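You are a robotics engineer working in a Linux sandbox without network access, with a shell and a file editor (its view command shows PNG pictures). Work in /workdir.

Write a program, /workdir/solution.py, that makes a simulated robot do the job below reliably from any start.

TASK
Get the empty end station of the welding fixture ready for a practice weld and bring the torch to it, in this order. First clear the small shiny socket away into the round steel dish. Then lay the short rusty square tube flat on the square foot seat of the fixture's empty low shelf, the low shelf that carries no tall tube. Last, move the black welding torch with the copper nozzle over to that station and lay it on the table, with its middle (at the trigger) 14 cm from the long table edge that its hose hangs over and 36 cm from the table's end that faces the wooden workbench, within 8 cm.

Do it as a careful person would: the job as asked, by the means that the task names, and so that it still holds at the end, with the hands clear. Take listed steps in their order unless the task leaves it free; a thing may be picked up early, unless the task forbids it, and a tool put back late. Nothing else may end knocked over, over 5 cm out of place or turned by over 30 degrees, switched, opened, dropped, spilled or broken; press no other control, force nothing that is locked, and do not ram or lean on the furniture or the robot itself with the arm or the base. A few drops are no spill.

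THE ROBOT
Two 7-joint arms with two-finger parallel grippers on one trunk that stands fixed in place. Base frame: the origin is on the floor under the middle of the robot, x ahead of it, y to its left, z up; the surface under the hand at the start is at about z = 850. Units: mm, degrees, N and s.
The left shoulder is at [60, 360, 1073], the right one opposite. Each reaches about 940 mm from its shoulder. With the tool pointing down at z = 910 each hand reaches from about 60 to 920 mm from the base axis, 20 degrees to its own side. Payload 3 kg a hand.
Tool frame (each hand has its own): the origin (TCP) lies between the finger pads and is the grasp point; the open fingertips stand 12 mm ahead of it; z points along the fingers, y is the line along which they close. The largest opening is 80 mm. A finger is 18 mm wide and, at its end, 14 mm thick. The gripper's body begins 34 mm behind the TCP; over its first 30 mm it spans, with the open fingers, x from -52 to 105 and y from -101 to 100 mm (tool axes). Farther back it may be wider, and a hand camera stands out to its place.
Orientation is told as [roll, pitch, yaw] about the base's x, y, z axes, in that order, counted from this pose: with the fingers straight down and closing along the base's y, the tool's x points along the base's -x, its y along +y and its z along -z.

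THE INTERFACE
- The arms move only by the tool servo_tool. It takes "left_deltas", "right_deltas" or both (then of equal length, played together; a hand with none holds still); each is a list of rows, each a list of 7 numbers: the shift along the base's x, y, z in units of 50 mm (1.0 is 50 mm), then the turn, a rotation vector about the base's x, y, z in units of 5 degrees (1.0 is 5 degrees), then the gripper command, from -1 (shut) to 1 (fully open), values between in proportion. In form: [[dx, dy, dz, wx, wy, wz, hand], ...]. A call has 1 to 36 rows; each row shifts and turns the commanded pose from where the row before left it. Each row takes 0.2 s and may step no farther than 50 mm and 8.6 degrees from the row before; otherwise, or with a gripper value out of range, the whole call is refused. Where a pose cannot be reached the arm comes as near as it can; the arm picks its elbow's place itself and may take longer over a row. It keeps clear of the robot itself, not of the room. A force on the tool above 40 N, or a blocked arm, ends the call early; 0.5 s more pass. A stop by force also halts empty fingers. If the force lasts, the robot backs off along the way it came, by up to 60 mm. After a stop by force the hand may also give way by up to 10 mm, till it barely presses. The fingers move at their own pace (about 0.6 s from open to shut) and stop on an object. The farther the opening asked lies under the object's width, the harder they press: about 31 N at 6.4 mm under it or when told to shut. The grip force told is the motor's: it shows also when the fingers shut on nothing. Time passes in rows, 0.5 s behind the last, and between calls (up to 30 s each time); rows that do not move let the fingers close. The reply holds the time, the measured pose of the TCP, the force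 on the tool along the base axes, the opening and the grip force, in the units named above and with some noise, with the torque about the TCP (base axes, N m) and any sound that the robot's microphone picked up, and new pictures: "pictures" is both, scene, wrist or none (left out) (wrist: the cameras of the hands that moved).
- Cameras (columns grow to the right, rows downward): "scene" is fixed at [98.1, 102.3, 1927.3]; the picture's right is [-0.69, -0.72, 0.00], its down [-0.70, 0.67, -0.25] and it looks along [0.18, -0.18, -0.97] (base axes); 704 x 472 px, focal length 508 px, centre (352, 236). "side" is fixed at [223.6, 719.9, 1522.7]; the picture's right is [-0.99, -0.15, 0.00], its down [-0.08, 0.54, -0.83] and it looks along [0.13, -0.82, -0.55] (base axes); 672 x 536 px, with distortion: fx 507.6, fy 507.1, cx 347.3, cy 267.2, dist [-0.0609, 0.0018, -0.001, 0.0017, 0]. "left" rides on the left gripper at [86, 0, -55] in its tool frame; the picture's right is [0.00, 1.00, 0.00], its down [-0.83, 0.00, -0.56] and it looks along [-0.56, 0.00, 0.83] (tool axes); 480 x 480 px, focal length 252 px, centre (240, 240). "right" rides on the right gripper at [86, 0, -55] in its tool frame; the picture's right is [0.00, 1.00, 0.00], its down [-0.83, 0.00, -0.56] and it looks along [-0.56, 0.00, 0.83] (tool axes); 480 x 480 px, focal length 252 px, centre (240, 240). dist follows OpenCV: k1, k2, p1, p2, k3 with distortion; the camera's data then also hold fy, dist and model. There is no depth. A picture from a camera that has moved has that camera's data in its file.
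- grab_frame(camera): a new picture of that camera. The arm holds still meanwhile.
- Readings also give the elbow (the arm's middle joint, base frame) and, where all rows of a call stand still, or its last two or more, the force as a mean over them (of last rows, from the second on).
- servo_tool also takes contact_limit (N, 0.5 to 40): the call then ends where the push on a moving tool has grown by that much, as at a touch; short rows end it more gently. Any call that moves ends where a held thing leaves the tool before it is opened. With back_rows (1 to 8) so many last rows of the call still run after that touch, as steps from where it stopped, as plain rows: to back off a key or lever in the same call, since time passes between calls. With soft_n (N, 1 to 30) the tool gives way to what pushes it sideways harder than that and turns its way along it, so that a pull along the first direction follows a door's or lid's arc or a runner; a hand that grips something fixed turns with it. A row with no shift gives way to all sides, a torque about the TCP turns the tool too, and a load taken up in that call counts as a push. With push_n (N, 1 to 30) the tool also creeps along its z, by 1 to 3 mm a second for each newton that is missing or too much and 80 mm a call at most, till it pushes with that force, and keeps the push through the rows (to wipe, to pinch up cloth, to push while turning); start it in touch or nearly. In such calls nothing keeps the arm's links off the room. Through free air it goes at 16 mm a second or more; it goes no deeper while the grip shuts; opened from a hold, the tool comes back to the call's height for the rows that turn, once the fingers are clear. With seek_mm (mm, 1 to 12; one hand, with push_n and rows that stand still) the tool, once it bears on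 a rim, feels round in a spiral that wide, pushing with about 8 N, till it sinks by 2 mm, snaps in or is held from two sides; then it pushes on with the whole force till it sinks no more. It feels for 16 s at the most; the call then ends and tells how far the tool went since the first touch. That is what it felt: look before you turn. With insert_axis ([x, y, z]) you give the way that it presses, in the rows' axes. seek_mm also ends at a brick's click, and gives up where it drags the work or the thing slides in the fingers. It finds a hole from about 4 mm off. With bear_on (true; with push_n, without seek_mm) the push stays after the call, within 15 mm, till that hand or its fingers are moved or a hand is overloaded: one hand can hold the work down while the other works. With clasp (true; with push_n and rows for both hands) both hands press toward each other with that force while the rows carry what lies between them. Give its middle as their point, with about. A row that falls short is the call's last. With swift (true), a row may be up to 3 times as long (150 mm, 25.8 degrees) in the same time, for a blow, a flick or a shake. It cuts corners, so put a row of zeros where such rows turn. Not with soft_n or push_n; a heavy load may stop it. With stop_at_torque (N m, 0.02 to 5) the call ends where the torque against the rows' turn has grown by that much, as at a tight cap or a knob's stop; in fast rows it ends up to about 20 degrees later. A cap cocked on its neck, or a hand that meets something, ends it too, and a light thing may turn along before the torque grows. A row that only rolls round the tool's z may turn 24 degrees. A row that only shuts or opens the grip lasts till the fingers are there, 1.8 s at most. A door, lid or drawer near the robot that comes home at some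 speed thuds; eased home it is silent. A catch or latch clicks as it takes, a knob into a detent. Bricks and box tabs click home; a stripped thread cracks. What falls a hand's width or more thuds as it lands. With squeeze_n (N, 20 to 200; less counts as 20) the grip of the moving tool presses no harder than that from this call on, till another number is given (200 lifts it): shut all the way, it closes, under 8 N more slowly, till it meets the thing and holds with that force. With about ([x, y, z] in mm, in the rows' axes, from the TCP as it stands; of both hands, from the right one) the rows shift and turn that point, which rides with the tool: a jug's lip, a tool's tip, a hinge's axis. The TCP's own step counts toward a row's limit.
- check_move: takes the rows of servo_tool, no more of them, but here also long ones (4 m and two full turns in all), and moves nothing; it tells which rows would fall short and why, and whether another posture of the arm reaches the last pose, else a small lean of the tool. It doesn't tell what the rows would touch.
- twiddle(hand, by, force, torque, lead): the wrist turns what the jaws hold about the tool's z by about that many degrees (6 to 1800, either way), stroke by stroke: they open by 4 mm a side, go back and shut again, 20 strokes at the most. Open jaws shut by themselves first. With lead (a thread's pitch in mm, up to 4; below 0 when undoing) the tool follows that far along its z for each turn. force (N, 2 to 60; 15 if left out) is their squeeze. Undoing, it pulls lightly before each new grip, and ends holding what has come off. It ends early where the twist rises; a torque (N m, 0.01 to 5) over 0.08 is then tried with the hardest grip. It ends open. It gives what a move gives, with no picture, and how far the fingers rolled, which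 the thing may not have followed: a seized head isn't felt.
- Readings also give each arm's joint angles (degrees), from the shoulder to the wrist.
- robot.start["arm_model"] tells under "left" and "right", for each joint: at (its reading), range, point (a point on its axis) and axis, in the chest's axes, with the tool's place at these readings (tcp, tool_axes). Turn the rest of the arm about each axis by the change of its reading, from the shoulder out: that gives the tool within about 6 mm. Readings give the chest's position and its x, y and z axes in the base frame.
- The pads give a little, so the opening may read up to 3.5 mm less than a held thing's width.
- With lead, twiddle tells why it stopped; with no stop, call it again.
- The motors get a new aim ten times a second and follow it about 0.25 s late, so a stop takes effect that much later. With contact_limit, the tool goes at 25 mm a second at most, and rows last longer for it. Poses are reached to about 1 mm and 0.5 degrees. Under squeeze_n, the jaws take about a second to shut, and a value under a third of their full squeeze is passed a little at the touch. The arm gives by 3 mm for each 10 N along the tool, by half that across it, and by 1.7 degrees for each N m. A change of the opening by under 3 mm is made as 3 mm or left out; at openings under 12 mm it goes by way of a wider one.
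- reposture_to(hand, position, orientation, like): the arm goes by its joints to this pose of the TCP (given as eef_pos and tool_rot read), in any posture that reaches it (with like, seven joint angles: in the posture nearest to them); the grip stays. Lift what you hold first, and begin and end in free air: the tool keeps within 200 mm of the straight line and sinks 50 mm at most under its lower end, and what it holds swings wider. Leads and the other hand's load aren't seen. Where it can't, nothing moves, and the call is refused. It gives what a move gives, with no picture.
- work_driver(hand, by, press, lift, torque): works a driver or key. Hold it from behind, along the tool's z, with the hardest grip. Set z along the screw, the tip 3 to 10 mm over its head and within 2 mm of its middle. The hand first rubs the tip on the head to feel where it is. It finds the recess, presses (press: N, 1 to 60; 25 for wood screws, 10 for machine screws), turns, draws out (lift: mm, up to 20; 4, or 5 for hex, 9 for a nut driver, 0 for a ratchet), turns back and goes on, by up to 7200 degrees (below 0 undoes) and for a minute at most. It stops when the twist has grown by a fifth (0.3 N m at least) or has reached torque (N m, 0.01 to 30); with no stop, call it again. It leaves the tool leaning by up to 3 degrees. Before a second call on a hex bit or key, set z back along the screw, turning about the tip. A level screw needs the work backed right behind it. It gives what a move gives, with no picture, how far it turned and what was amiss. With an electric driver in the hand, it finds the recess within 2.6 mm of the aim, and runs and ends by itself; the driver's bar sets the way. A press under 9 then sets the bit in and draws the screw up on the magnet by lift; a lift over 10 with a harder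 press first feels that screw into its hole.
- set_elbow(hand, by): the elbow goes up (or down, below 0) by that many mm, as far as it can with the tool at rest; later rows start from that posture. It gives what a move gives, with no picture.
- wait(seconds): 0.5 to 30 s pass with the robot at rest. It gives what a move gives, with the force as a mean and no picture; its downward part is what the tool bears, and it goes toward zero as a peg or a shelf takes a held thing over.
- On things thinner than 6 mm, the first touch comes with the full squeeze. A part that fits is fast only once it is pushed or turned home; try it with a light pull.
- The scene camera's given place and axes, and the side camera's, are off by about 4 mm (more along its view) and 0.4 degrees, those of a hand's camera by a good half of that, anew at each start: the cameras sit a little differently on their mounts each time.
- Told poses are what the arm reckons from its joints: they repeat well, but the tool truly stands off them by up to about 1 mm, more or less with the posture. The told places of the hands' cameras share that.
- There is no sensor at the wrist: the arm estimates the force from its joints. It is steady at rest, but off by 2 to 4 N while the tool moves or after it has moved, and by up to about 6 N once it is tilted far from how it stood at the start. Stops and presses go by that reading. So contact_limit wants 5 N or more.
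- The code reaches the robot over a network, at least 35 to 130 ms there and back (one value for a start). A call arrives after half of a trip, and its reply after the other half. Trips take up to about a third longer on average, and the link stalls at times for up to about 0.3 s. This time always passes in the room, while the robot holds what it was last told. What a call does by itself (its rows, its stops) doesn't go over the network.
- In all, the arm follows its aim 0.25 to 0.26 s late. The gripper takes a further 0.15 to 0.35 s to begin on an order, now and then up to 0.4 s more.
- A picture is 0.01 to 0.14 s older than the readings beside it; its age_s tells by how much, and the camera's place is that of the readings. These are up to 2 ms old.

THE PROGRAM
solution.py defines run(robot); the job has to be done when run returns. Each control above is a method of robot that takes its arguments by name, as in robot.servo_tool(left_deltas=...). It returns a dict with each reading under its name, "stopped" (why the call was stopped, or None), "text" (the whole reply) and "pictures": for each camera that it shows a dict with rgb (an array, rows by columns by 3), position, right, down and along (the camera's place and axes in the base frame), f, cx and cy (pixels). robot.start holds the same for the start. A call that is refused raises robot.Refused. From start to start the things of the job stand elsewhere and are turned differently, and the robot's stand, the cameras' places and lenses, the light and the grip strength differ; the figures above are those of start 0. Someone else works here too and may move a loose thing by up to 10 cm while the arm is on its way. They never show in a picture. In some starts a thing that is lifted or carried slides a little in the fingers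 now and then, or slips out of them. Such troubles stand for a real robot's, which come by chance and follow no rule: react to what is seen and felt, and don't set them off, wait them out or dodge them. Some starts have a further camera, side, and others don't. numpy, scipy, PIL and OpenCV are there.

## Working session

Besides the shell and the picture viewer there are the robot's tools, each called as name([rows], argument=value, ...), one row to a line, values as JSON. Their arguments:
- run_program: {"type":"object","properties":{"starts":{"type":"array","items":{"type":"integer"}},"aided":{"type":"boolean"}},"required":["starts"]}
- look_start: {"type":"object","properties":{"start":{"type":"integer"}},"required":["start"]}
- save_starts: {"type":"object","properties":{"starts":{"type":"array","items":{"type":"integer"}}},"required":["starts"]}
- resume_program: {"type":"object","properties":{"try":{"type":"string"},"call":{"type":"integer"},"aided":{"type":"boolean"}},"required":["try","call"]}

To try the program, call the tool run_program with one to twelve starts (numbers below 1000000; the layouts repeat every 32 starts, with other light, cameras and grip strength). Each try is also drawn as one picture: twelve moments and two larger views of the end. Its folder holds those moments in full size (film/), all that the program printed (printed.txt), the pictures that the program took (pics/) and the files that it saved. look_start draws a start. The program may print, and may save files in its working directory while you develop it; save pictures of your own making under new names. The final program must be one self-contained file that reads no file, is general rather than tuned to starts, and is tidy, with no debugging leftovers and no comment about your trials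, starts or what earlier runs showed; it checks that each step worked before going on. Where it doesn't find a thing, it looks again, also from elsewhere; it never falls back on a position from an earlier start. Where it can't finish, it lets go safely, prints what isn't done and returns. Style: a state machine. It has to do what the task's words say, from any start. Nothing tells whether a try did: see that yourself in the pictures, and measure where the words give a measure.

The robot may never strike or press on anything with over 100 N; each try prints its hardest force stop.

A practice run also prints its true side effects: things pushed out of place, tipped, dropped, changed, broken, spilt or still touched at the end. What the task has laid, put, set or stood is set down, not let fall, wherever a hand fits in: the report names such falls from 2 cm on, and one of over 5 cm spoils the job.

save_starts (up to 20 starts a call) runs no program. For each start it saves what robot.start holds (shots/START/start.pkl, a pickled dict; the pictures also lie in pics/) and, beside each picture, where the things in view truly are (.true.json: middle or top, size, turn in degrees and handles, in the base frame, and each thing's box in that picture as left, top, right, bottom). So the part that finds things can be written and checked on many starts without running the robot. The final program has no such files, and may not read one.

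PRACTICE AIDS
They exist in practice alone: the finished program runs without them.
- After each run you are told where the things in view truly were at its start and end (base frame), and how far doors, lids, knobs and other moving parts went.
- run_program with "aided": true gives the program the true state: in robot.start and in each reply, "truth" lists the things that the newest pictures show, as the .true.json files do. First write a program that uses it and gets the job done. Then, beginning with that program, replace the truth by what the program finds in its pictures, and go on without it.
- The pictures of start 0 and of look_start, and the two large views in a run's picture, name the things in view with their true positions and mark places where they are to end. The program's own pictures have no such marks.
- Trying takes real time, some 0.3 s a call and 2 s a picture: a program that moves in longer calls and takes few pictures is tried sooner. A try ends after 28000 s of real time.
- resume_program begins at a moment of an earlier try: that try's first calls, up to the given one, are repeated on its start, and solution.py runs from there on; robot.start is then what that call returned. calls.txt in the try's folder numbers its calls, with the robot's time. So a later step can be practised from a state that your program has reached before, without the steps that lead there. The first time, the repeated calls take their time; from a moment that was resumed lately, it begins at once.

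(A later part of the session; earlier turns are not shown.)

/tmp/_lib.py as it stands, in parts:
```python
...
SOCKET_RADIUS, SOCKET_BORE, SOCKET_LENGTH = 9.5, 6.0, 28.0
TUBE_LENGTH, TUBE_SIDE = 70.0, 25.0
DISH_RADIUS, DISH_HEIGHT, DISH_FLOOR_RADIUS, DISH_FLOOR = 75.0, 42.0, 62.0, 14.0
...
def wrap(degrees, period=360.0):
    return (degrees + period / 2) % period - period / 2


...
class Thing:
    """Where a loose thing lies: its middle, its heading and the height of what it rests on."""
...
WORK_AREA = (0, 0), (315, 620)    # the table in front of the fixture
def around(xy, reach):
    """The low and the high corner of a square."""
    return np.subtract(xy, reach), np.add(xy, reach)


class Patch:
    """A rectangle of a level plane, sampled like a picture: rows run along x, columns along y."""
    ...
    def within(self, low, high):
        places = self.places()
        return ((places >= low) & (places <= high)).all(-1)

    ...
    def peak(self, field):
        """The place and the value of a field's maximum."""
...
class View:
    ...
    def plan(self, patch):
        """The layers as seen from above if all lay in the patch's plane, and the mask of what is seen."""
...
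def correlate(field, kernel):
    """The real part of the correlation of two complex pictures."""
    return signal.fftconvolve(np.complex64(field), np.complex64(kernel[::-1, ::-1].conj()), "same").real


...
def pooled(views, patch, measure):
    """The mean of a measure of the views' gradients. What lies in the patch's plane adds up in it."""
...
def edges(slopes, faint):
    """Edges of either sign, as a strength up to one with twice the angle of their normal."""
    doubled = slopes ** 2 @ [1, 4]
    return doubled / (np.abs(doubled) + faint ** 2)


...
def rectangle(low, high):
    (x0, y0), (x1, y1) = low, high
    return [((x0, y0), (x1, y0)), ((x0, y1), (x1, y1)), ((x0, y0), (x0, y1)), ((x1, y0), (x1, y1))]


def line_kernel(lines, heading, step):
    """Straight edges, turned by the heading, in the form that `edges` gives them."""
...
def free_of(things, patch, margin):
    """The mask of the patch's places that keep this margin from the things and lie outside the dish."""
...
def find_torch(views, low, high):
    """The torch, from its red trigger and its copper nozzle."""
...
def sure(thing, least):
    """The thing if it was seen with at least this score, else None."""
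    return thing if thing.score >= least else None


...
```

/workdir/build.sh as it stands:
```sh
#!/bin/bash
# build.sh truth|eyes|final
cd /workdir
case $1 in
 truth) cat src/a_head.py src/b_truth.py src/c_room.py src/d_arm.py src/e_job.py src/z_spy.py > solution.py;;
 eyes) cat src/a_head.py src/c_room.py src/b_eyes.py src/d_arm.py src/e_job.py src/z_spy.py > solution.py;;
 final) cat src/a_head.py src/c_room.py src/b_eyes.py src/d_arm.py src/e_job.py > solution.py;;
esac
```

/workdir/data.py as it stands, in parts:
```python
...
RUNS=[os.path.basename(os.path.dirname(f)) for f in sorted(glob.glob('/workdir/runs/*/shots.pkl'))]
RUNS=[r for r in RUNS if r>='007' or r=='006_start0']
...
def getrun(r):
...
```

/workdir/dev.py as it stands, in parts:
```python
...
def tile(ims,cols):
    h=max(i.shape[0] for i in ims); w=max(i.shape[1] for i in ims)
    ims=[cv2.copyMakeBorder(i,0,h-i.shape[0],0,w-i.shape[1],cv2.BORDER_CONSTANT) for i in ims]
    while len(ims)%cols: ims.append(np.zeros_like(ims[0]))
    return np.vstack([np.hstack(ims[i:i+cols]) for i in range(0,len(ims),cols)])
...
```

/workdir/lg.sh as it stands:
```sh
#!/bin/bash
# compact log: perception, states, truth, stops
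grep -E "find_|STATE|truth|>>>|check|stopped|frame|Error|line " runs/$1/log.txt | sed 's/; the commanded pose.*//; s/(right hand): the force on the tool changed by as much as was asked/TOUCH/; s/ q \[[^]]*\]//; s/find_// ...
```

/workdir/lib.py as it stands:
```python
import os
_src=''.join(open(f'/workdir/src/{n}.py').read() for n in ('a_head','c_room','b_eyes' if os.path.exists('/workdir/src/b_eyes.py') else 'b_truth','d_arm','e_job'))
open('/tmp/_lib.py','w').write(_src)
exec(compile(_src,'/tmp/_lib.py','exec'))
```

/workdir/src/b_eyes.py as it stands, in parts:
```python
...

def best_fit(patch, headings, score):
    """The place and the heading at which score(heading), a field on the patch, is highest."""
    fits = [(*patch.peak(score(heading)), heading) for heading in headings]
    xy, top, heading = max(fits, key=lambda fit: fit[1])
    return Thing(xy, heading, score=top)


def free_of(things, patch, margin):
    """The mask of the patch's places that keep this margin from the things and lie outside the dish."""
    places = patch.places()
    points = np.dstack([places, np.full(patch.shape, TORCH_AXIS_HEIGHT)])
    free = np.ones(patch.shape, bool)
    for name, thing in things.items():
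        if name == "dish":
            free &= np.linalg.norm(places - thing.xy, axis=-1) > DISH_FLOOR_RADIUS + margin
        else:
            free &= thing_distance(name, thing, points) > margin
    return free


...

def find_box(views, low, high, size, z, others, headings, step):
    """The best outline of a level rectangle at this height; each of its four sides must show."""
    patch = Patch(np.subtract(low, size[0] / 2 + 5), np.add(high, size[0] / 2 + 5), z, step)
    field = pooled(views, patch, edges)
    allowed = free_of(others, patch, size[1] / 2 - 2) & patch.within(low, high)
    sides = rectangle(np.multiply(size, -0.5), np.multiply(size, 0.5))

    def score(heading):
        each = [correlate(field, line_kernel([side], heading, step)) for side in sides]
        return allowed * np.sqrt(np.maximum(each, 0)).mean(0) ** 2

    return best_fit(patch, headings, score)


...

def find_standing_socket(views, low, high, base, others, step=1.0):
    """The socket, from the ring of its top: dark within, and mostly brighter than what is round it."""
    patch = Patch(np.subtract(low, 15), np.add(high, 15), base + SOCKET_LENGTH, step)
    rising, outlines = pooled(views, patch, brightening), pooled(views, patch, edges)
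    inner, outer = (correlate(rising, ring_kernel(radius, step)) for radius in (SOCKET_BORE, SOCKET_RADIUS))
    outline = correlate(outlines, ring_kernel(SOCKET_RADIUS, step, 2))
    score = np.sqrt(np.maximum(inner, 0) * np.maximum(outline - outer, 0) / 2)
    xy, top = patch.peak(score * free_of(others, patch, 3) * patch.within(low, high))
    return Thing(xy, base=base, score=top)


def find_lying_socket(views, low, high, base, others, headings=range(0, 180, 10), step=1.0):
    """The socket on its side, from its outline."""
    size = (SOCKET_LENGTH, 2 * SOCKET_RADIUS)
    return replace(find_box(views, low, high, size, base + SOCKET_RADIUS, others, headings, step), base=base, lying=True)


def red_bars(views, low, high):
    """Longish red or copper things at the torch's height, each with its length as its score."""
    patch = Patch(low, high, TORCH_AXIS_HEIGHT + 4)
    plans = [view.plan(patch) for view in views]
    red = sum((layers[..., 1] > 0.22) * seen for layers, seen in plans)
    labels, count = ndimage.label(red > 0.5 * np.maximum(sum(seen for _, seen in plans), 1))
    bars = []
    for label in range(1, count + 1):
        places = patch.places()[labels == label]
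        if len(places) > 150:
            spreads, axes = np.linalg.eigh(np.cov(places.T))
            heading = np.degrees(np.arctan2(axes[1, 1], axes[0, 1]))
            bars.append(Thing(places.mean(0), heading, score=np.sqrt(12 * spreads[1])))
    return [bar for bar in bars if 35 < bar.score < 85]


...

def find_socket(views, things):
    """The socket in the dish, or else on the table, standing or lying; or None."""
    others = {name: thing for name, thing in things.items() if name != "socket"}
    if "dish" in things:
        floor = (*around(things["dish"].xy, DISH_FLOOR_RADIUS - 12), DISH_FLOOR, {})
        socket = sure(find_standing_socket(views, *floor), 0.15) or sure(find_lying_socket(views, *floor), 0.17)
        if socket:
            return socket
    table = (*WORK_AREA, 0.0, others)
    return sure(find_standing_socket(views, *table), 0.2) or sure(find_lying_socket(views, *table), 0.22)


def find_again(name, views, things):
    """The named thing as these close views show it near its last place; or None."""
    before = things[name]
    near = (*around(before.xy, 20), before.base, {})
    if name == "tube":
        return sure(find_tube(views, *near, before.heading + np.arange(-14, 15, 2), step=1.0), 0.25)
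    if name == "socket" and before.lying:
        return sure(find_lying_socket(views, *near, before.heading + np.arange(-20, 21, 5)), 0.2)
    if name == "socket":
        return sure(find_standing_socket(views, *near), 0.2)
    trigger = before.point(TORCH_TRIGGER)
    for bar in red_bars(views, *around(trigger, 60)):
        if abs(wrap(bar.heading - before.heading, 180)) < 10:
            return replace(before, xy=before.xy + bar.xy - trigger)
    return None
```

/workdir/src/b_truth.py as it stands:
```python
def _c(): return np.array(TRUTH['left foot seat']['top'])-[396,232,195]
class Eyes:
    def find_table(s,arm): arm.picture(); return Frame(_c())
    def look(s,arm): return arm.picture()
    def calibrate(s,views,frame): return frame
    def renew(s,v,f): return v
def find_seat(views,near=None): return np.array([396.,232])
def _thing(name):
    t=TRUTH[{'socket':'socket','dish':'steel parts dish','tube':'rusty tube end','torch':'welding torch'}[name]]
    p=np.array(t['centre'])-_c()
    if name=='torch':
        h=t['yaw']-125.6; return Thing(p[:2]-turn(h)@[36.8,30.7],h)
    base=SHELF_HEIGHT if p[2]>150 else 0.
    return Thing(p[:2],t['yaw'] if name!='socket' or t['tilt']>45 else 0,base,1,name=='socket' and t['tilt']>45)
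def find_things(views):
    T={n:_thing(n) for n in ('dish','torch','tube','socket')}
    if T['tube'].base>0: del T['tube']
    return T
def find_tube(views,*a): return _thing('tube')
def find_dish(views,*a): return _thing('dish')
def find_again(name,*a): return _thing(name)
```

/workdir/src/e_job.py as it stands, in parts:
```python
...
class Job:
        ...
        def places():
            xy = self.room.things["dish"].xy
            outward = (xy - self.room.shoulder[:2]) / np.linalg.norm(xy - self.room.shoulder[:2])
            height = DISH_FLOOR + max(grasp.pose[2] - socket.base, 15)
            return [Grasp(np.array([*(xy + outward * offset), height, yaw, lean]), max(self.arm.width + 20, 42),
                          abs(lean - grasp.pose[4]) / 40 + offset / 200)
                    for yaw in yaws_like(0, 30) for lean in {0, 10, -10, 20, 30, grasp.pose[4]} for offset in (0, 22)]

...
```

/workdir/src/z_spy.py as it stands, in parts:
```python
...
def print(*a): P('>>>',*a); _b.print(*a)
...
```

run_program(starts=[34,50,36], aided=true)

```text
start 34: the program ran to its end; ended at 332 s after 213 calls; force stops 0; side effects: none; picture: runs/010_start34/film.png
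truly, at the start (base frame, mm): socket middle [382.0, -33.0, 864.0], turned 160.0 degrees; steel parts dish middle [453.0, -233.0, 871.0], turned 164.0 degrees; rusty tube end middle [452.0, -38.0, 863.0], turned -161.0 degrees; left foot seat top [696.0, -68.0, 1045.0], turned 90.0 degrees; welding torch middle [413.0, 204.0, 868.0], turned 90.0 degrees; welding table rear corner top [435.0, -90.0, 850.0], turned 90.0 degrees; middle clamp bar middle [736.0, 212.0, 1182.0], turned to 0.0 degrees (shut -1.0, open 82.0); left push clamp lever middle [729.0, -136.0, 1336.0], turned to 98.0 degrees (shut 0.0, open 98.0); welding fixture middle [713.0, 202.0, 1156.0], turned 90.0 degrees; left clamp bar middle [737.0, -112.0, 1381.0], turned to 0.0 degrees (shut -1.0, open 82.0); mitred upright middle [696.0, 469.0, 1299.0], turned -90.0 degrees; middle clamp lever middle [872.0, 212.0, 1168.0], turned to -0.0 degrees (shut 0.0, open 58.0); foot plate middle [691.0, 476.0, 1048.0], turned 90.0 degrees; gas nozzle middle [571.0, 115.0, 872.0], turned 90.0 degrees; torch trigger middle [380.0, 221.0, 867.0], slid to -0.0 (shut 0.0, open 5.0)
truly, at the end (base frame, mm): socket middle [455.0, 62.0, 859.0], turned 153.0 degrees; steel parts dish middle [453.0, -233.0, 871.0], turned 164.0 degrees; rusty tube end middle [452.0, -38.0, 863.0], turned -161.0 degrees; left foot seat top [696.0, -68.0, 1045.0], turned 90.0 degrees; welding torch middle [413.0, 204.0, 868.0], turned 90.0 degrees; welding table rear corner top [435.0, -90.0, 850.0], turned 90.0 degrees; gas nozzle middle [571.0, 115.0, 872.0], turned 90.0 degrees; knurled table bolt middle [675.0, 25.0, 862.0], turned 90.0 degrees; welding fixture middle [713.0, 202.0, 1156.0], turned 90.0 degrees; torch trigger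 middle [380.0, 221.0, 867.0], slid to -0.0 (shut 0.0, open 5.0); left push clamp lever middle [729.0, -136.0, 1336.0], turned to 98.0 degrees (shut 0.0, open 98.0); middle clamp bar middle [736.0, 212.0, 1182.0], turned to 0.0 degrees (shut -1.0, open 82.0); mitred upright middle [696.0, 469.0, 1299.0], turned -90.0 degrees; left clamp bar middle [737.0, -112.0, 1381.0], turned to 0.0 degrees (shut -1.0, open 82.0); knurled table bolt middle [775.0, -25.0, 862.0], turned 90.0 degrees
truly, parts that move: middle clamp bar turns from -1 (shut) to 82 (open) degrees: 0 at the start, 0 to 0 on the way, 0 at the end; left push clamp lever turns from 0 (shut) to 98 (open) degrees: 98 at the start, 98 to 98 on the way, 98 at the end; left clamp bar turns from -1 (shut) to 82 (open) degrees: 0 at the start, 0 to 0 on the way, 0 at the end; middle clamp lever turns from 0 (shut) to 58 (open) degrees: -0 at the start, -0 to -0 on the way, -0 at the end; torch trigger slides from 0 (shut) to 5 (open) mm: -0 at the start, -0 to -0 on the way, -0 at the end
pick_socket: the socket is no longer where it was
the socket is not to be seen
the socket is not to be seen
too many times in the state miss
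Not done: the socket is not seen in the dish; the tube is not seen on the seat; the torch is not seen at the station.

start 50: the program ran to its end; ended at 356 s after 204 calls; force stops 0; side effects: none; picture: runs/010_start50/film.png
truly, at the start (base frame, mm): socket middle [415.0, -185.0, 864.0], turned -96.0 degrees; steel parts dish middle [335.0, -323.0, 871.0], turned -70.0 degrees; rusty tube end middle [351.0, -104.0, 863.0], turned -96.0 degrees; left foot seat top [646.0, -218.0, 1045.0], turned 90.0 degrees; welding torch middle [353.0, 34.0, 868.0], turned 79.0 degrees; welding table rear corner top [385.0, -240.0, 850.0], turned 90.0 degrees; middle clamp bar middle [686.0, 62.0, 1182.0], turned to 0.0 degrees (shut -1.0, open 82.0); mitred upright middle [646.0, 319.0, 1299.0], turned -90.0 degrees; welding fixture middle [663.0, 52.0, 1156.0], turned 90.0 degrees; middle clamp lever middle [822.0, 62.0, 1168.0], turned to -0.0 degrees (shut 0.0, open 58.0); foot plate middle [641.0, 326.0, 1048.0], turned 90.0 degrees; gas nozzle middle [491.0, -83.0, 872.0], turned 79.0 degrees; torch trigger middle [323.0, 57.0, 867.0], slid to -0.0 (shut 0.0, open 5.0)
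truly, at the end (base frame, mm): socket middle [354.0, -314.0, 872.0], turned -86.0 degrees; steel parts dish middle [335.0, -323.0, 871.0], turned -70.0 degrees; rusty tube end middle [646.0, -216.0, 1058.0], turned -180.0 degrees; left foot seat top [646.0, -218.0, 1045.0], turned 90.0 degrees; welding torch middle [398.0, -91.0, 868.0], turned 70.0 degrees; welding table rear corner top [385.0, -240.0, 850.0], turned 90.0 degrees; torch trigger middle [373.0, -64.0, 868.0], slid to -0.0 (shut 0.0, open 5.0); gas nozzle middle [517.0, -229.0, 868.0], turned 70.0 degrees; knurled table bolt middle [625.0, -125.0, 862.0], turned 90.0 degrees; welding fixture middle [663.0, 52.0, 1156.0], turned 90.0 degrees; middle clamp bar middle [686.0, 62.0, 1182.0], turned to -0.0 degrees (shut -1.0, open 82.0); knurled table bolt middle [725.0, -175.0, 862.0], turned 90.0 degrees; mitred upright middle [646.0, 319.0, 1299.0], turned -90.0 degrees
truly, parts that move: middle clamp bar turns from -1 (shut) to 82 (open) degrees: 0 at the start, 0 to 0 on the way, -0 at the end; middle clamp lever turns from 0 (shut) to 58 (open) degrees: -0 at the start, -0 to -0 on the way, -0 at the end; torch trigger slides from 0 (shut) to 5 (open) mm: -0 at the start, -0 to -0 on the way, -0 at the end
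Done.

start 36: the program ran to its end; ended at 360 s after 200 calls; force stops 0; side effects: none; picture: runs/010_start36/film.png
truly, at the start (base frame, mm): socket middle [586.0, -159.0, 864.0], turned 99.0 degrees; steel parts dish middle [431.0, -256.0, 871.0], turned 73.0 degrees; rusty tube end middle [571.0, -60.0, 863.0], turned 121.0 degrees; left foot seat top [746.0, -118.0, 1045.0], turned 90.0 degrees; welding torch middle [463.0, 154.0, 868.0], turned 90.0 degrees; welding table rear corner top [485.0, -140.0, 850.0], turned 90.0 degrees; middle clamp bar middle [786.0, 162.0, 1182.0], turned to 0.0 degrees (shut -1.0, open 82.0); welding fixture middle [763.0, 152.0, 1156.0], turned 90.0 degrees; mitred upright middle [746.0, 419.0, 1299.0], turned -90.0 degrees; middle clamp lever middle [922.0, 162.0, 1168.0], turned to -0.0 degrees (shut 0.0, open 58.0); foot plate middle [741.0, 426.0, 1048.0], turned 90.0 degrees; left clamp bar middle [787.0, -162.0, 1381.0], turned to 0.0 degrees (shut -1.0, open 82.0); gas nozzle middle [621.0, 64.0, 872.0], turned 90.0 degrees; knurled table bolt middle [725.0, 275.0, 862.0], turned 90.0 degrees; torch trigger middle [430.0, 171.0, 867.0], slid to -0.0 (shut 0.0, open 5.0); knurled table bolt middle [725.0, -25.0, 862.0], turned 90.0 degrees
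truly, at the end (base frame, mm): socket middle [432.0, -256.0, 878.0], turned -59.0 degrees; steel parts dish middle [431.0, -256.0, 871.0], turned 73.0 degrees; rusty tube end middle [746.0, -116.0, 1058.0], turned -180.0 degrees; left foot seat top [746.0, -118.0, 1045.0], turned 90.0 degrees; welding torch middle [492.0, 5.0, 868.0], turned 73.0 degrees; welding table rear corner top [485.0, -140.0, 850.0], turned 90.0 degrees; torch trigger middle [465.0, 30.0, 868.0], slid to -0.0 (shut 0.0, open 5.0); gas nozzle middle [618.0, -126.0, 868.0], turned 73.0 degrees; knurled table bolt middle [725.0, -25.0, 862.0], turned 90.0 degrees; welding fixture middle [763.0, 152.0, 1156.0], turned 90.0 degrees; middle clamp bar middle [786.0, 162.0, 1182.0], turned to -0.0 degrees (shut -1.0, open 82.0); left clamp bar middle [787.0, -162.0, 1381.0], turned to -0.0 degrees (shut -1.0, open 82.0); knurled table bolt middle [825.0, -75.0, 862.0], turned 90.0 degrees
truly, parts that move: middle clamp bar turns from -1 (shut) to 82 (open) degrees: 0 at the start, 0 to 0 on the way, -0 at the end; middle clamp lever turns from 0 (shut) to 58 (open) degrees: -0 at the start, -0 to -0 on the way, -0 at the end; left clamp bar turns from -1 (shut) to 82 (open) degrees: 0 at the start, 0 to 0 on the way, -0 at the end; torch trigger slides from 0 (shut) to 5 (open) mm: -0 at the start, -0 to -0 on the way, -0 at the end
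Done.
```

```bash
cd /workdir && ./lg.sh 010_start34 | sed -n '/STATE survey/,$p' | grep -v -E "dish|torch|tube" | head -60; echo =====; ./lg.sh 010_start50 | sed -n '/STATE survey/,$p' | grep -E "socket|so |>>>" | head -50
```

```text
STATE survey
 standing_socket 6 ([111.3, 17.0], 0.0, 14.0, '0.08')
 lying_socket 6 ([102.9, 22.8], 130.0, 14.0, '0.11')
 standing_socket 6 ([82.0, 267.2], 0.0, 0.0, '0.50')
 standing_socket 2 ([81.5, 267.0], 0.0, 0.0, '0.40')
 standing_socket 1 ([82.3, 267.1], 0.0, 0.0, '0.23')
 truth so [64.0, 284.0, 57.0] 159.0 0
 truth so [100.0, 323.0, 117.0] 99.0 56
 truth so [102.0, 323.0, 39.0] 98.0 56
 truth so [92.0, 327.0, 9.0] 155.0 90
STATE survey
 standing_socket 6 ([110.0, 17.5], 0.0, 14.0, '0.09')
 lying_socket 6 ([102.9, 22.7], 130.0, 14.0, '0.11')
 standing_socket 6 ([27.0, 560.0], 0.0, 0.0, '0.14')
 lying_socket 6 ([93.6, 329.4], 70.0, 0.0, '0.24')
STATE pick_socket
 lying_socket 2 ([93.0, 331.4], 70.0, 0.0, '0.35')
 truth so [155.0, 362.0, 9.0] 153.0 90
 lying_socket 1 ([73.4, 311.9], 90.0, 0.0, '0.12')
>>> pick_socket: the socket is no longer where it was
STATE recover
STATE survey
 standing_socket 6 ([109.2, 18.3], 0.0, 14.0, '0.08')
 lying_socket 6 ([103.0, 23.0], 130.0, 14.0, '0.11')
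 standing_socket 6 ([27.0, 559.9], 0.0, 0.0, '0.15')
 lying_socket 6 ([153.8, 360.3], 60.0, 0.0, '0.22')
 standing_socket 7 ([107.8, 116.3], 0.0, 14.0, '0.06')
 lying_socket 7 ([202.3, 18.2], 140.0, 14.0, '0.09')
 standing_socket 7 ([113.6, 508.3], 0.0, 0.0, '0.11')
 lying_socket 7 ([153.2, 359.5], 70.0, 0.0, '0.21')
 standing_socket 7 ([202.3, 112.0], 0.0, 14.0, '0.07')
 lying_socket 7 ([187.6, 82.0], 160.0, 14.0, '0.08')
 standing_socket 7 ([264.4, 594.0], 0.0, 0.0, '0.12')
 lying_socket 7 ([307.6, 396.6], 100.0, 0.0, '0.16')
STATE miss
>>> the socket is not to be seen
STATE survey
 standing_socket 6 ([111.6, 16.8], 0.0, 14.0, '0.08')
 lying_socket 6 ([103.7, 21.6], 130.0, 14.0, '0.11')
 standing_socket 6 ([27.0, 559.8], 0.0, 0.0, '0.14')
 lying_socket 6 ([153.5, 360.0], 70.0, 0.0, '0.21')
 standing_socket 7 ([107.6, 116.2], 0.0, 14.0, '0.06')
 lying_socket 7 ([202.1, 18.2], 140.0, 14.0, '0.08')
 standing_socket 7 ([114.1, 599.1], 0.0, 0.0, '0.11')
 lying_socket 7 ([153.2, 359.8], 70.0, 0.0, '0.21')
 standing_socket 7 ([102.8, 25.2], 0.0, 14.0, '0.06')
 lying_socket 7 ([188.0, 83.1], 160.0, 14.0, '0.07')
 standing_socket 7 ([264.2, 594.1], 0.0, 0.0, '0.13')
 lying_socket 7 ([307.3, 396.4], 100.0, 0.0, '0.17')
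STATE miss
>>> the socket is not to be seen
STATE survey
 standing_socket 6 ([110.3, 17.2], 0.0, 14.0, '0.08')
 lying_socket 6 ([103.1, 22.5], 130.0, 14.0, '0.11')
 standing_socket 6 ([27.2, 559.5], 0.0, 0.0, '0.14')
 lying_socket 6 ([153.4, 359.9], 60.0, 0.0, '0.20')
 standing_socket 7 ([105.0, 114.3], 0.0, 14.0, '0.07')
 lying_socket 7 ([202.1, 17.3], 140.0, 14.0, '0.09')
 standing_socket 7 ([114.2, 599.3], 0.0, 0.0, '0.10')
 lying_socket 7 ([152.9, 359.4], 70.0, 0.0, '0.20')
=====
 standing_socket 6 ([135.2, 171.2], 0.0, 14.0, '0.08')
 lying_socket 6 ([36.6, 79.9], 130.0, 14.0, '0.10')
 standing_socket 6 ([165.0, 265.0], 0.0, 0.0, '0.56')
 standing_socket 2 ([164.2, 265.1], 0.0, 0.0, '0.51')
 standing_socket 1 ([164.6, 265.0], 0.0, 0.0, '0.38')
 truth so [158.0, 289.0, 56.0] -96.0 0
 truth so [131.0, 276.0, 86.0] -177.0 28
 truth so [103.0, 257.0, 118.0] 95.0 56
 truth so [103.0, 257.0, 40.0] 95.0 56
 truth so [83.0, 245.0, 9.0] 6.0 90
 standing_socket 6 ([135.2, 171.0], 0.0, 14.0, '0.08')
 lying_socket 6 ([37.7, 79.2], 130.0, 14.0, '0.10')
 standing_socket 6 ([26.1, 559.2], 0.0, 0.0, '0.12')
 lying_socket 6 ([82.0, 249.8], 100.0, 0.0, '0.23')
STATE pick_socket
 lying_socket 2 ([80.9, 248.6], 100.0, 0.0, '0.38')
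 lying_socket 1 ([80.3, 250.6], 95.0, 0.0, '0.35')
 truth so [81.0, 245.0, 9.0] 10.0 90
 truth so [81.0, 245.0, 52.0] 10.0 90
STATE place_socket
 truth so [81.0, 245.0, 85.0] 11.0 90
 truth so [104.0, 131.0, 84.0] -90.0 91
 truth so [103.0, 130.0, 78.0] -90.0 90
 truth so [103.0, 131.0, 49.0] -89.0 90
 truth so [104.0, 131.0, 24.0] -89.0 92
 truth so [104.0, 136.0, 22.0] -86.0 90
 standing_socket 6 ([135.1, 171.1], 0.0, 14.0, '0.07')
 lying_socket 6 ([104.3, 136.0], 0.0, 14.0, '0.26')
 standing_socket 6 ([135.2, 171.2], 0.0, 14.0, '0.08')
 lying_socket 6 ([103.4, 136.0], 0.0, 14.0, '0.24')
 standing_socket 6 ([135.3, 171.3], 0.0, 14.0, '0.07')
 lying_socket 6 ([103.3, 135.5], 10.0, 14.0, '0.25')
>>> Done.
```

```bash
cd /workdir && cat > t_a.py <<'E'
from data import *
ims=[]; CASES=[]
for r in ('009_start34','009_start50','010_start34','010_start50','010_start36'):
    S,G=getrun(r); seen=set()
    for g in G:
        if g[0]['tag']!='survey': continue
        for a,b in ((0,6),(6,13),(13,20)):
            gg=g[a:b]
            if len(gg)<6 or (a and r<'010'): continue
            so=gg[-1]['T']['socket']
            key=(tuple(so.xy),a)
            if not so.lying or key in seen: continue
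            seen.add(key); vs=[s['view'] for s in gg]
            base=14 if np.linalg.norm(so.xy-gg[-1]['T']['dish'].xy)<60 else 0
            CASES.append((r,vs,gg[-1]['T'],base))
            patch=Patch(*around(so.xy,40),base+9.5)
            e=np.abs(pooled(vs,patch,edges)); P=[v.plan(patch) for v in vs]
            m=sum(l[...,0]*s for l,s in P)/np.maximum(sum(s for l,s in P),1)
            im=np.vstack([np.clip(e*400,0,255),np.clip((m-np.median(m))*150+80,0,255)]).astype(np.uint8)
            im=cv2.cvtColor(cv2.resize(im,None,fx=2,fy=2),cv2.COLOR_GRAY2BGR); cv2.putText(im,r[2]+r[9:]+' %d'%a,(3,15),0,.5,(0,255,0),1); ims.append(im)
pickle.dump([(r,[{k:v for k,v in w.__dict__.items()} for w in vs],{k:(t.xy,t.heading,t.base,0,t.lying) for k,t in T.items()},b) for r,vs,T,b in CASES],open('/tmp/lying.pkl','wb'))
cv2.imwrite('v/a.png',tile(ims,9)); print(len(ims))
E
timeout 500 python -u t_a.py
```

```text
10
```

View /workdir/v/a.png

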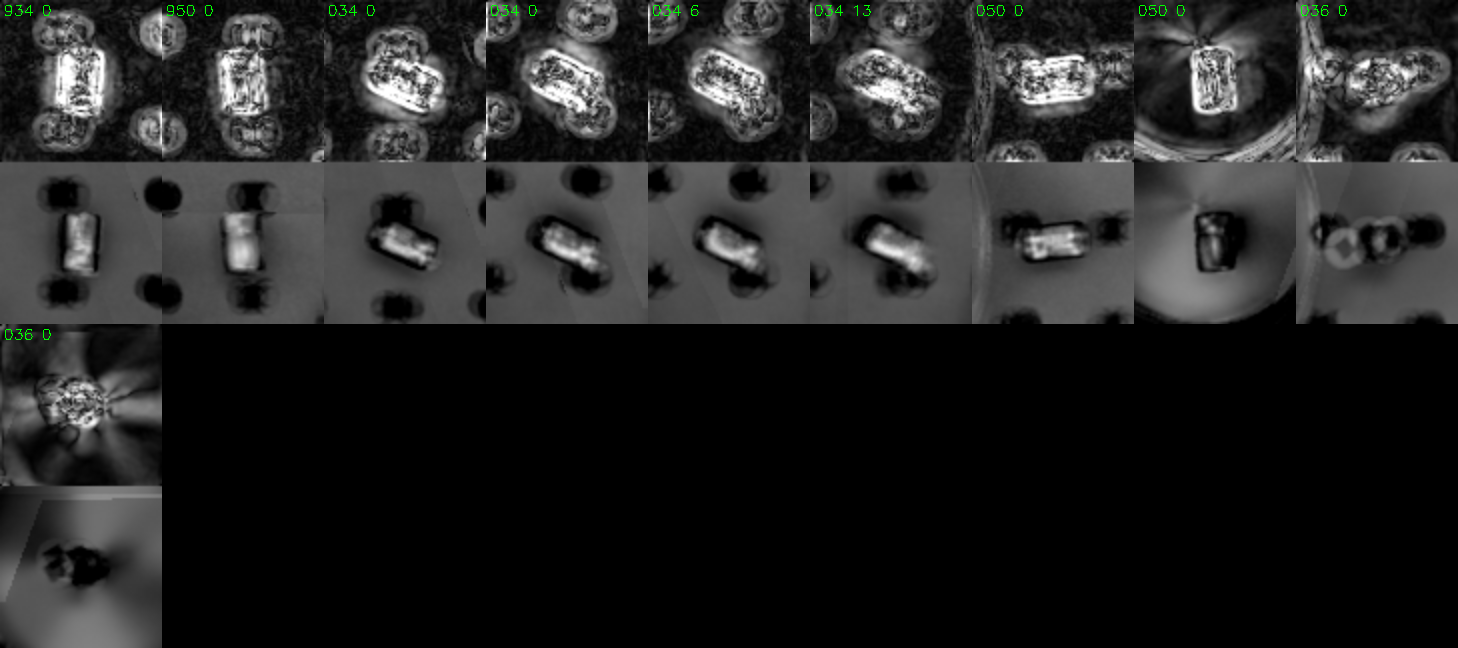

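```bash
cd /workdir && cat > t_b.py <<'E'
from data import *
import sys
def gleam(views,patch):
    total,count=0,0.25*len(views)
    for view in views:
        layers,seen=view.plan(patch)
        b=layers[...,0]
        k=int(24/patch.step)|1
        ground=cv2.morphologyEx(cv2.morphologyEx(cv2.GaussianBlur(b,(0,0),1/patch.step),cv2.MORPH_CLOSE,np.ones((k,k))),cv2.MORPH_OPEN,np.ones((k*3//2|1,)*2))
        total=total+np.clip(b-ground,0,1)*seen; count=count+seen
    return cv2.GaussianBlur(total/count,(0,0),5/patch.step)
for r in RUNS[int(sys.argv[1])::2]:
    S,G=getrun(r); done=set()
    for g in G:
        if g[0]['tag']!='survey': continue
        for a,b in ((0,6),(6,13),(13,20)):
            gg=g[a:b]
            if len(gg)<6 or (a and r<'010'): continue
            T=gg[-1]['T']; so=T['socket']; key=(tuple(so.xy),tuple(T['torch'].xy),a)
            if key in done: continue
            done.add(key)
            others={k:v for k,v in T.items() if k!='socket' and v.base<50}
            vs=[s['view'] for s in gg]
            patch=Patch((-20,-20),(335,640),14,1.5)
            f=gleam(vs,patch)*free_of(others,patch,8)*patch.within(*WORK_AREA)
            near=np.linalg.norm(patch.places()-so.xy,axis=-1)
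            xy,t=patch.peak(f*(near<12)); fx,ft=patch.peak(f*(near>25))
            print(r[2:],gg[0]['i'],so.tilt,'true %.2f'%t,(xy-so.xy).round(1) if t else '','false %.2f'%ft,fx.round())
E
(timeout 550 python -u t_b.py 0 > /tmp/b0.txt 2>&1 &); timeout 550 python -u t_b.py 1 > /tmp/b1.txt 2>&1; sleep 10; cat /tmp/b0.txt /tmp/b1.txt > /tmp/b.txt; grep " 90 true" /tmp/b.txt; echo; sed 's/.*false/false/' /tmp/b.txt | sort | tail -12; wc -l /tmp/b.txt;  ./lg.sh 010_start36 | sed -n '/STATE survey/,$p' | grep -E "socket|so |>>>" | head -50
```

```text
0_start34 19 90 true 0.23 [ 1.7 -1.8] false 0.15 [309. 429.]
0_start34 28 90 true 0.24 [4.6 5. ] false 0.16 [306. 431.]
0_start34 34 90 true 0.23 [4.7 4.9] false 0.15 [191. 430.]
0_start34 41 90 true 0.30 [5.1 3.7] false 0.17 [191. 430.]
0_start50 19 90 true 0.28 [-0.2  4. ] false 0.20 [276. 377.]
0_start50 29 90 true 0.00  false 0.19 [276. 377.]
0_start50 50 90 true 0.00  false 0.15 [159. 324.]
9_start34 19 90 true 0.27 [ 4.4 -1.2] false 0.15 [309. 429.]
9_start50 19 90 true 0.32 [ 5.5 -0.9] false 0.20 [276. 377.]

false 0.18 [306. 431.]
false 0.19 [269. 366.]
false 0.19 [276. 377.]
false 0.19 [276. 377.]
false 0.19 [276. 377.]
false 0.19 [306. 431.]
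false 0.19 [306. 431.]
false 0.19 [309. 429.]
false 0.19 [309. 429.]
false 0.20 [276. 377.]
false 0.20 [276. 377.]
false 0.22 [282. 386.]
48 /tmp/b.txt
 standing_socket 6 ([37.6, 45.5], 0.0, 14.0, '0.09')
 lying_socket 6 ([32.3, 45.6], 130.0, 14.0, '0.09')
 standing_socket 6 ([236.0, 191.2], 0.0, 0.0, '0.39')
 standing_socket 2 ([235.0, 191.0], 0.0, 0.0, '0.47')
 standing_socket 1 ([235.3, 190.7], 0.0, 0.0, '0.39')
 truth so [205.0, 184.0, 56.0] 99.0 0
 truth so [152.0, 203.0, 86.0] 22.0 32
 truth so [104.0, 223.0, 117.0] -53.0 64
 truth so [104.0, 224.0, 38.0] -54.0 64
 truth so [82.0, 205.0, 14.0] -50.0 180
 standing_socket 6 ([39.0, 44.8], 0.0, 14.0, '0.09')
 lying_socket 6 ([32.3, 45.8], 130.0, 14.0, '0.09')
 standing_socket 6 ([82.3, 205.1], 0.0, 0.0, '0.42')
STATE pick_socket
 standing_socket 2 ([81.5, 205.9], 0.0, 0.0, '0.41')
 standing_socket 1 ([81.3, 205.7], 0.0, 0.0, '0.37')
 truth so [82.0, 206.0, 14.0] -44.0 180
 truth so [82.0, 206.0, 56.0] -45.0 180
STATE place_socket
 truth so [82.0, 206.0, 81.0] -45.0 180
 truth so [82.0, 93.0, 82.0] -59.0 180
 truth so [82.0, 94.0, 53.0] -59.0 180
 truth so [82.0, 94.0, 28.0] -59.0 180
 standing_socket 6 ([82.2, 94.4], 0.0, 14.0, '0.24')
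 standing_socket 6 ([82.3, 94.3], 0.0, 14.0, '0.23')
 standing_socket 6 ([82.1, 94.3], 0.0, 14.0, '0.23')
>>> Done.
```

```bash
cd /workdir && cat > t_b.py <<'E'
from data import *
import sys
def fields(views,low,high,base,others,step=1.0,headings=range(0,180,10)):
    size=(28,19)
    patch = Patch(np.subtract(low, 19), np.add(high, 19), base+11, step)
    field = pooled(views, patch, edges)
    allowed = free_of(others, patch, 8) & patch.within(low, high)
    sides = rectangle(np.multiply(size, -0.5), np.multiply(size, 0.5))
    o4=0;o2=0
    for h in headings:
        each=np.sqrt(np.maximum([correlate(field, line_kernel([side], h, step)) for side in sides],0))
        o4=np.maximum(o4,each.mean(0)**2); o2=np.maximum(o2,(each[0]*each[1]+each[2]*each[3]*.5)/1.5)
    busy=cv2.GaussianBlur(np.abs(pooled(views,patch,lambda s,f:np.abs(edges(s,3*f)))),(0,0),4/step)
    return patch,{k:v*allowed for k,v in dict(o4=o4,o2=o2,busy=busy,b4=np.sqrt(o4*busy),b2=np.sqrt(o2*busy)).items()}
def show(lbl,patch,F,so):
    near=np.linalg.norm(patch.places()-so.xy,axis=-1); out=[]
    for k,f in F.items():
        xy,t=patch.peak(f*(near<12)); fx,ft=patch.peak(f*(near>25)); out.append('%s %.2f/%.2f'%(k,t,ft))
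    print(lbl,so.tilt,' '.join(out),(xy-so.xy).round(1) if t else '',fx.round())
for r in RUNS[int(sys.argv[1])::2]:
    S,G=getrun(r); done=set()
    for g in G:
        if g[0]['tag']=='pick_socket' and g[0]['T']['socket'].tilt==90:
            so=g[0]['T']['socket']
            for part in (g[:2],g[2:3]): show(f'{r[2:]} close{len(part)}',*fields([s['view'] for s in part],*around(so.xy,45),0,{}),so)
        if g[0]['tag']!='survey': continue
        for a,b in ((0,6),(6,13),(13,20)):
            gg=g[a:b]
            if len(gg)<6 or (a and r<'010'): continue
            T=gg[-1]['T']; so=T['socket']; key=(tuple(so.xy),tuple(T['torch'].xy),a)
            if key in done: continue
            done.add(key)
            vs=[s['view'] for s in gg]
            others={k:v for k,v in T.items() if k!='socket' and v.base<50}
            t=sure(find_torch(vs,(-60,0),(380,780)),.5)
            if t: others['torch']=t
            show(f"{r[2:]} {gg[0]['i']} table",*fields(vs,*WORK_AREA,0,others,1.5),so)
            show(f"{r[2:]} {gg[0]['i']} dish",*fields(vs,*around(T['dish'].xy,50),14,{}),so)
E
(timeout 570 python -u t_b.py 0 > /tmp/b0.txt 2>&1 &); timeout 570 python -u t_b.py 1 > /tmp/b1.txt 2>&1; sleep 5; cat /tmp/b0.txt /tmp/b1.txt > /tmp/b.txt; grep " 90 o4" /tmp/b.txt | grep -v "o4 0.00"; for k in table dish; do grep " $k " /tmp/b.txt | python -c "
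import sys,re,numpy as np
L=[l for l in sys.stdin]; A=np.array([[float(x) for x in re.findall(r'\d\.\d\d',l)] for l in L])
print('$k',len(L)); 
for j,n in enumerate(['o4','o2','busy','b4','b2']): print('  ',n,'false',np.sort(A[:,2*j+1])[-7:],L[np.argmax(A[:,2*j+1])][:22],L[np.argmax(A[:,2*j+1])][-13:-1])
"; done
```

```text
0_start34 19 table 90 o4 0.24/0.14 o2 0.29/0.32 busy 0.56/0.56 b4 0.35/0.26 b2 0.40/0.39 [2.4 0.4] [308. 347.]
0_start34 close2 90 o4 0.36/0.16 o2 0.39/0.14 busy 0.63/0.51 b4 0.45/0.23 b2 0.47/0.22 [1.1 3.5] [ 73. 361.]
0_start34 close1 90 o4 0.07/0.18 o2 0.12/0.22 busy 0.25/0.48 b4 0.11/0.23 b2 0.10/0.29 [-9.6 -5.6] [120. 359.]
0_start34 28 table 90 o4 0.26/0.16 o2 0.33/0.33 busy 0.56/0.56 b4 0.36/0.28 b2 0.41/0.40 [-1.   2.3] [308. 365.]
0_start34 34 table 90 o4 0.23/0.14 o2 0.32/0.27 busy 0.53/0.53 b4 0.33/0.24 b2 0.38/0.32 [-1.   1.8] [308. 352.]
9_start34 19 table 90 o4 0.32/0.15 o2 0.40/0.32 busy 0.57/0.56 b4 0.41/0.27 b2 0.46/0.40 [0.1 1.2] [308. 367.]
9_start50 19 table 90 o4 0.27/0.15 o2 0.31/0.32 busy 0.52/0.52 b4 0.36/0.25 b2 0.39/0.37 [-0.7  0.8] [307. 166.]
table 43
   o4 false [0.17 0.17 0.18 0.18 0.18 0.18 0.19] 6_start0 40 table 0 o4  [308. 365.]
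   o2 false [0.35 0.35 0.35 0.35 0.36 0.36 0.36] 6_start0 40 table 0 o4  [308. 365.]
   busy false [0.59 0.59 0.59 0.59 0.59 0.6  0.61] 7_start63 71 table 0 o  [308. 366.]
   b4 false [0.28 0.29 0.29 0.29 0.29 0.29 0.29] 7_start47 9 table 0 o4  [308. 367.]
   b2 false [0.42 0.42 0.42 0.42 0.43 0.43 0.43] 0_start36 10 table 0 o  [308. 376.]
dish 43
   o4 false [0.11 0.11 0.11 0.11 0.11 0.11 0.11] 7_start47 9 dish 0 o4   [195. 109.]
   o2 false [0.28 0.28 0.28 0.28 0.28 0.28 0.29] 7_start47 9 dish 0 o4   [195. 109.]
   busy false [0.22 0.23 0.24 0.25 0.26 0.27 0.28] 7_start41 9 dish 0 o4   [229. 106.]
   b4 false [0.11 0.11 0.11 0.11 0.11 0.12 0.12] 7_start39 9 dish 0 o4   [145. 107.]
   b2 false [0.18 0.18 0.18 0.18 0.18 0.19 0.19] 7_start39 9 dish 0 o4   [145. 107.]
```

```bash
cd /workdir && python - <<'E'
p='src/b_eyes.py'; s=open(p).read()
s=s.replace(s[s.index('def best_fit'):s.index('def free_of')],'')
old=s[s.index('def find_box'):s.index('def find_standing_socket')]
new='''def find_box(views, patch, size, weight, headings):
    """The best outline of a rectangle in the patch's plane; each of its four sides must show."""
    field = pooled(views, patch, edges)
    sides = rectangle(np.multiply(size, -0.5), np.multiply(size, 0.5))
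    fits = []
    for heading in headings:
        each = [correlate(field, line_kernel([side], heading, patch.step)) for side in sides]
        xy, top = patch.peak(weight * np.sqrt(np.maximum(each, 0)).mean(0) ** 2)
        fits.append(Thing(xy, heading, score=top))
    return max(fits, key=lambda fit: fit.score)


def find_tube(views, low, high, base, others, headings=range(0, 180, 4), step=1.5):
    """The tube, from the outline of its top face."""
    patch = Patch(np.subtract(low, 40), np.add(high, 40), base + TUBE_SIDE - 0.5, step)
    allowed = free_of(others, patch, 10) & patch.within(low, high)
    return replace(find_box(views, patch, (TUBE_LENGTH, TUBE_SIDE - 1), allowed, headings), base=base)


'''
s=s.replace(old,new)
old=s[s.index('def find_lying_socket'):s.index('def red_bars')]
new='''def find_lying_socket(views, low, high, base, others, headings=range(0, 180, 10), step=1.0):
    """The socket on its side, from its outline and the reflections that fill it."""
    patch = Patch(np.subtract(low, 20), np.add(high, 20), base + SOCKET_RADIUS + 1, step)
    glitter = np.abs(pooled(views, patch, lambda slopes, faint: np.abs(edges(slopes, 3 * faint))))
    weight = 2 * cv2.GaussianBlur(glitter, (0, 0), 4 / step) * free_of(others, patch, 8) * patch.within(low, high)
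    socket = find_box(views, patch, (SOCKET_LENGTH, 2 * SOCKET_RADIUS), weight, headings)
    return replace(socket, base=base, lying=True)


'''
s=s.replace(old,new)
old=s[s.index('def find_socket'):s.index('def find_again')]
new='''def find_socket(views, things):
    """The socket in the dish, or else on the table, standing or lying; or None."""
    if "dish" in things:
        floor = (*around(things["dish"].xy, DISH_FLOOR_RADIUS - 8), DISH_FLOOR, {})
        socket = sure(find_standing_socket(views, *floor), 0.15) or sure(find_lying_socket(views, *floor), 0.12)
        if socket:
            return socket
    low, high = WORK_AREA
    return (sure(find_standing_socket(views, low, high, 0.0, things), 0.2)
            or sure(find_lying_socket(views, low, np.subtract(high, 22), 0.0, things), 0.16))


'''
s=s.replace(old,new)
open(p,'w').write(s)
E
cat > t_b.py <<'E'
from data import *
import sys
for r in RUNS[::-1][int(sys.argv[1])::2]:
    S,G=getrun(r); done=set()
    for g in G:
        if g[0]['tag']=='pick_socket' and g[0]['T']['socket'].tilt==90:
            so=g[0]['T']['socket']
            for part in (g[:2],g[2:3]):
                t=find_lying_socket([s['view'] for s in part],*around(so.xy,20),0,{}); print(r[2:],'close',len(part),'%.2f'%t.score,(t.xy-so.xy).round(),wrap(t.heading-so.heading-90,180))
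        if g[0]['tag']!='survey': continue
        for a,b in ((0,6),(6,13),(13,20)):
            gg=g[a:b]
            if len(gg)<6 or (a and r<'010'): continue
            T=gg[-1]['T']; so=T['socket']; key=(tuple(so.xy),tuple(T['torch'].xy),a)
            if key in done: continue
            done.add(key)
            vs=[s['view'] for s in gg]
            others={k:v for k,v in T.items() if k!='socket' and v.base<50}
            t=sure(find_torch(vs,(-60,0),(380,780)),.5)
            if t: others['torch']=t
            for lbl,f,args in (('table',find_lying_socket,((0,0),(293,598),0,others)),('dish',find_lying_socket,(*around(T['dish'].xy,54),14,{})),('dishS',find_standing_socket,(*around(T['dish'].xy,54),14,{}))):
                t=f(vs,*args); d=np.linalg.norm(t.xy-so.xy)
                print(r[2:],gg[0]['i'],lbl,('TRUE' if so.tilt==90 else 'stand') if d<15 else 'false','%.2f'%t.score,(t.xy-so.xy).round() if d<15 else t.xy.round(),wrap(t.heading-so.heading-90,180))
E
(timeout 570 python -u t_b.py 0 > /tmp/b0.txt 2>&1 &); timeout 570 python -u t_b.py 1 > /tmp/b1.txt 2>&1; sleep 5; cat /tmp/b0.txt /tmp/b1.txt > /tmp/b.txt; grep -E "TRUE|close|Error" /tmp/b.txt; for k in "table false" "dish false" "dishS false"; do grep "$k" /tmp/b.txt | sort -k5 | tail -4; done;  grep "dishS stand" /tmp/b.txt | sort -k5 | head -3; wc -l /tmp/b.txt
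```

```text
0_start50 19 table TRUE 0.23 [-1.  4.] 4.0
0_start50 close 2 0.36 [-2.  3.] 4.0
0_start50 close 1 0.32 [-2.  5.] 4.0
0_start50 29 dish TRUE 0.18 [-1. -1.] 6.0
0_start50 50 dish TRUE 0.19 [-1. -1.] 6.0
0_start34 19 table TRUE 0.27 [2. 2.] 5.0
0_start34 close 2 0.39 [1. 4.] 5.0
0_start34 close 1 0.08 [-14. -11.] 65.0
0_start34 28 table TRUE 0.22 [-1. -2.] -3.0
0_start34 34 table TRUE 0.20 [0. 2.] 7.0
0_start34 41 table TRUE 0.17 [-4. -7.] 7.0
9_start50 19 table TRUE 0.27 [-0.  1.] -5.0
9_start34 19 table TRUE 0.40 [-0.  1.] 4.0
0_start50 29 table false 0.11 [276. 377.] -4.0
7_start63 41 table false 0.12 [265. 371.] 88.0
0_start50 10 table false 0.12 [279. 375.] -4.0
7_start56 20 table false 0.15 [271. 373.] 80.0
9_start34 19 dish false 0.03 [206. 101.] -46.0
9_start34 10 dish false 0.03 [206. 101.] 60.0
0_start34 19 dish false 0.03 [206. 109.] 55.0
0_start34 28 dish false 0.03 [206. 109.] 57.0
0_start34 10 dishS false 0.09 [112.  16.] -70.0
0_start36 10 dishS false 0.09 [41. 43.] -9.0
0_start36 19 dishS false 0.09 [43. 42.] -40.0
7_start44 9 dishS false 0.09 [61. 37.] 58.0
7_start44 29 dishS stand 0.21 [-0. -0.] 68.0
9_start45 29 dishS stand 0.22 [-0. -0.] 51.0
9_start45 50 dishS stand 0.22 [-0. -0.] 51.0
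134 /tmp/b.txt
```

```bash
cd /workdir && sed -i 's/sure(find_lying_socket(views, \*floor), 0.12)/sure(find_lying_socket(views, *floor), 0.09)/' src/b_eyes.py && ./build.sh eyes && cat > res.py <<'E'
# verdict of aided runs from the logged truth
import sys,glob,re,numpy as np
for d in sorted(glob.glob(f'/workdir/runs/{sys.argv[1]}_start*')):
    L=open(d+'/log.txt').read(); T={}
    for m in re.finditer(r'truth (\w\w) \[(.*?)\] (\S+) (\S+)',L): T.setdefault(m[1],[]).append([*map(float,m[2].split(',')),float(m[3]),float(m[4])])
    so,di,tu,to=(np.array(T[k][-1]) for k in ('so','di','tu','to'))
    st=re.findall(r'STATE (\w+)',L)[5:]
    F=[np.linalg.norm([float(x) for x in m.split(',')]) for m in re.findall(r' F \[(.*?)\]',L)]
    print(d[-14:].split('/')[-1],'so',(so[:2]-di[:2]),so[2],so[4],'di',di[:2]-T['di'][0][:2],'tu',tu-[396,232,208,0,0],'to',to[:2]-[140,360],to[3:],'F',round(max(F)),' '.join(s[:2]+s.split('_')[1][:2] if '_' in s else s[:3] for s in st))
E
```

```text
(no output)
```

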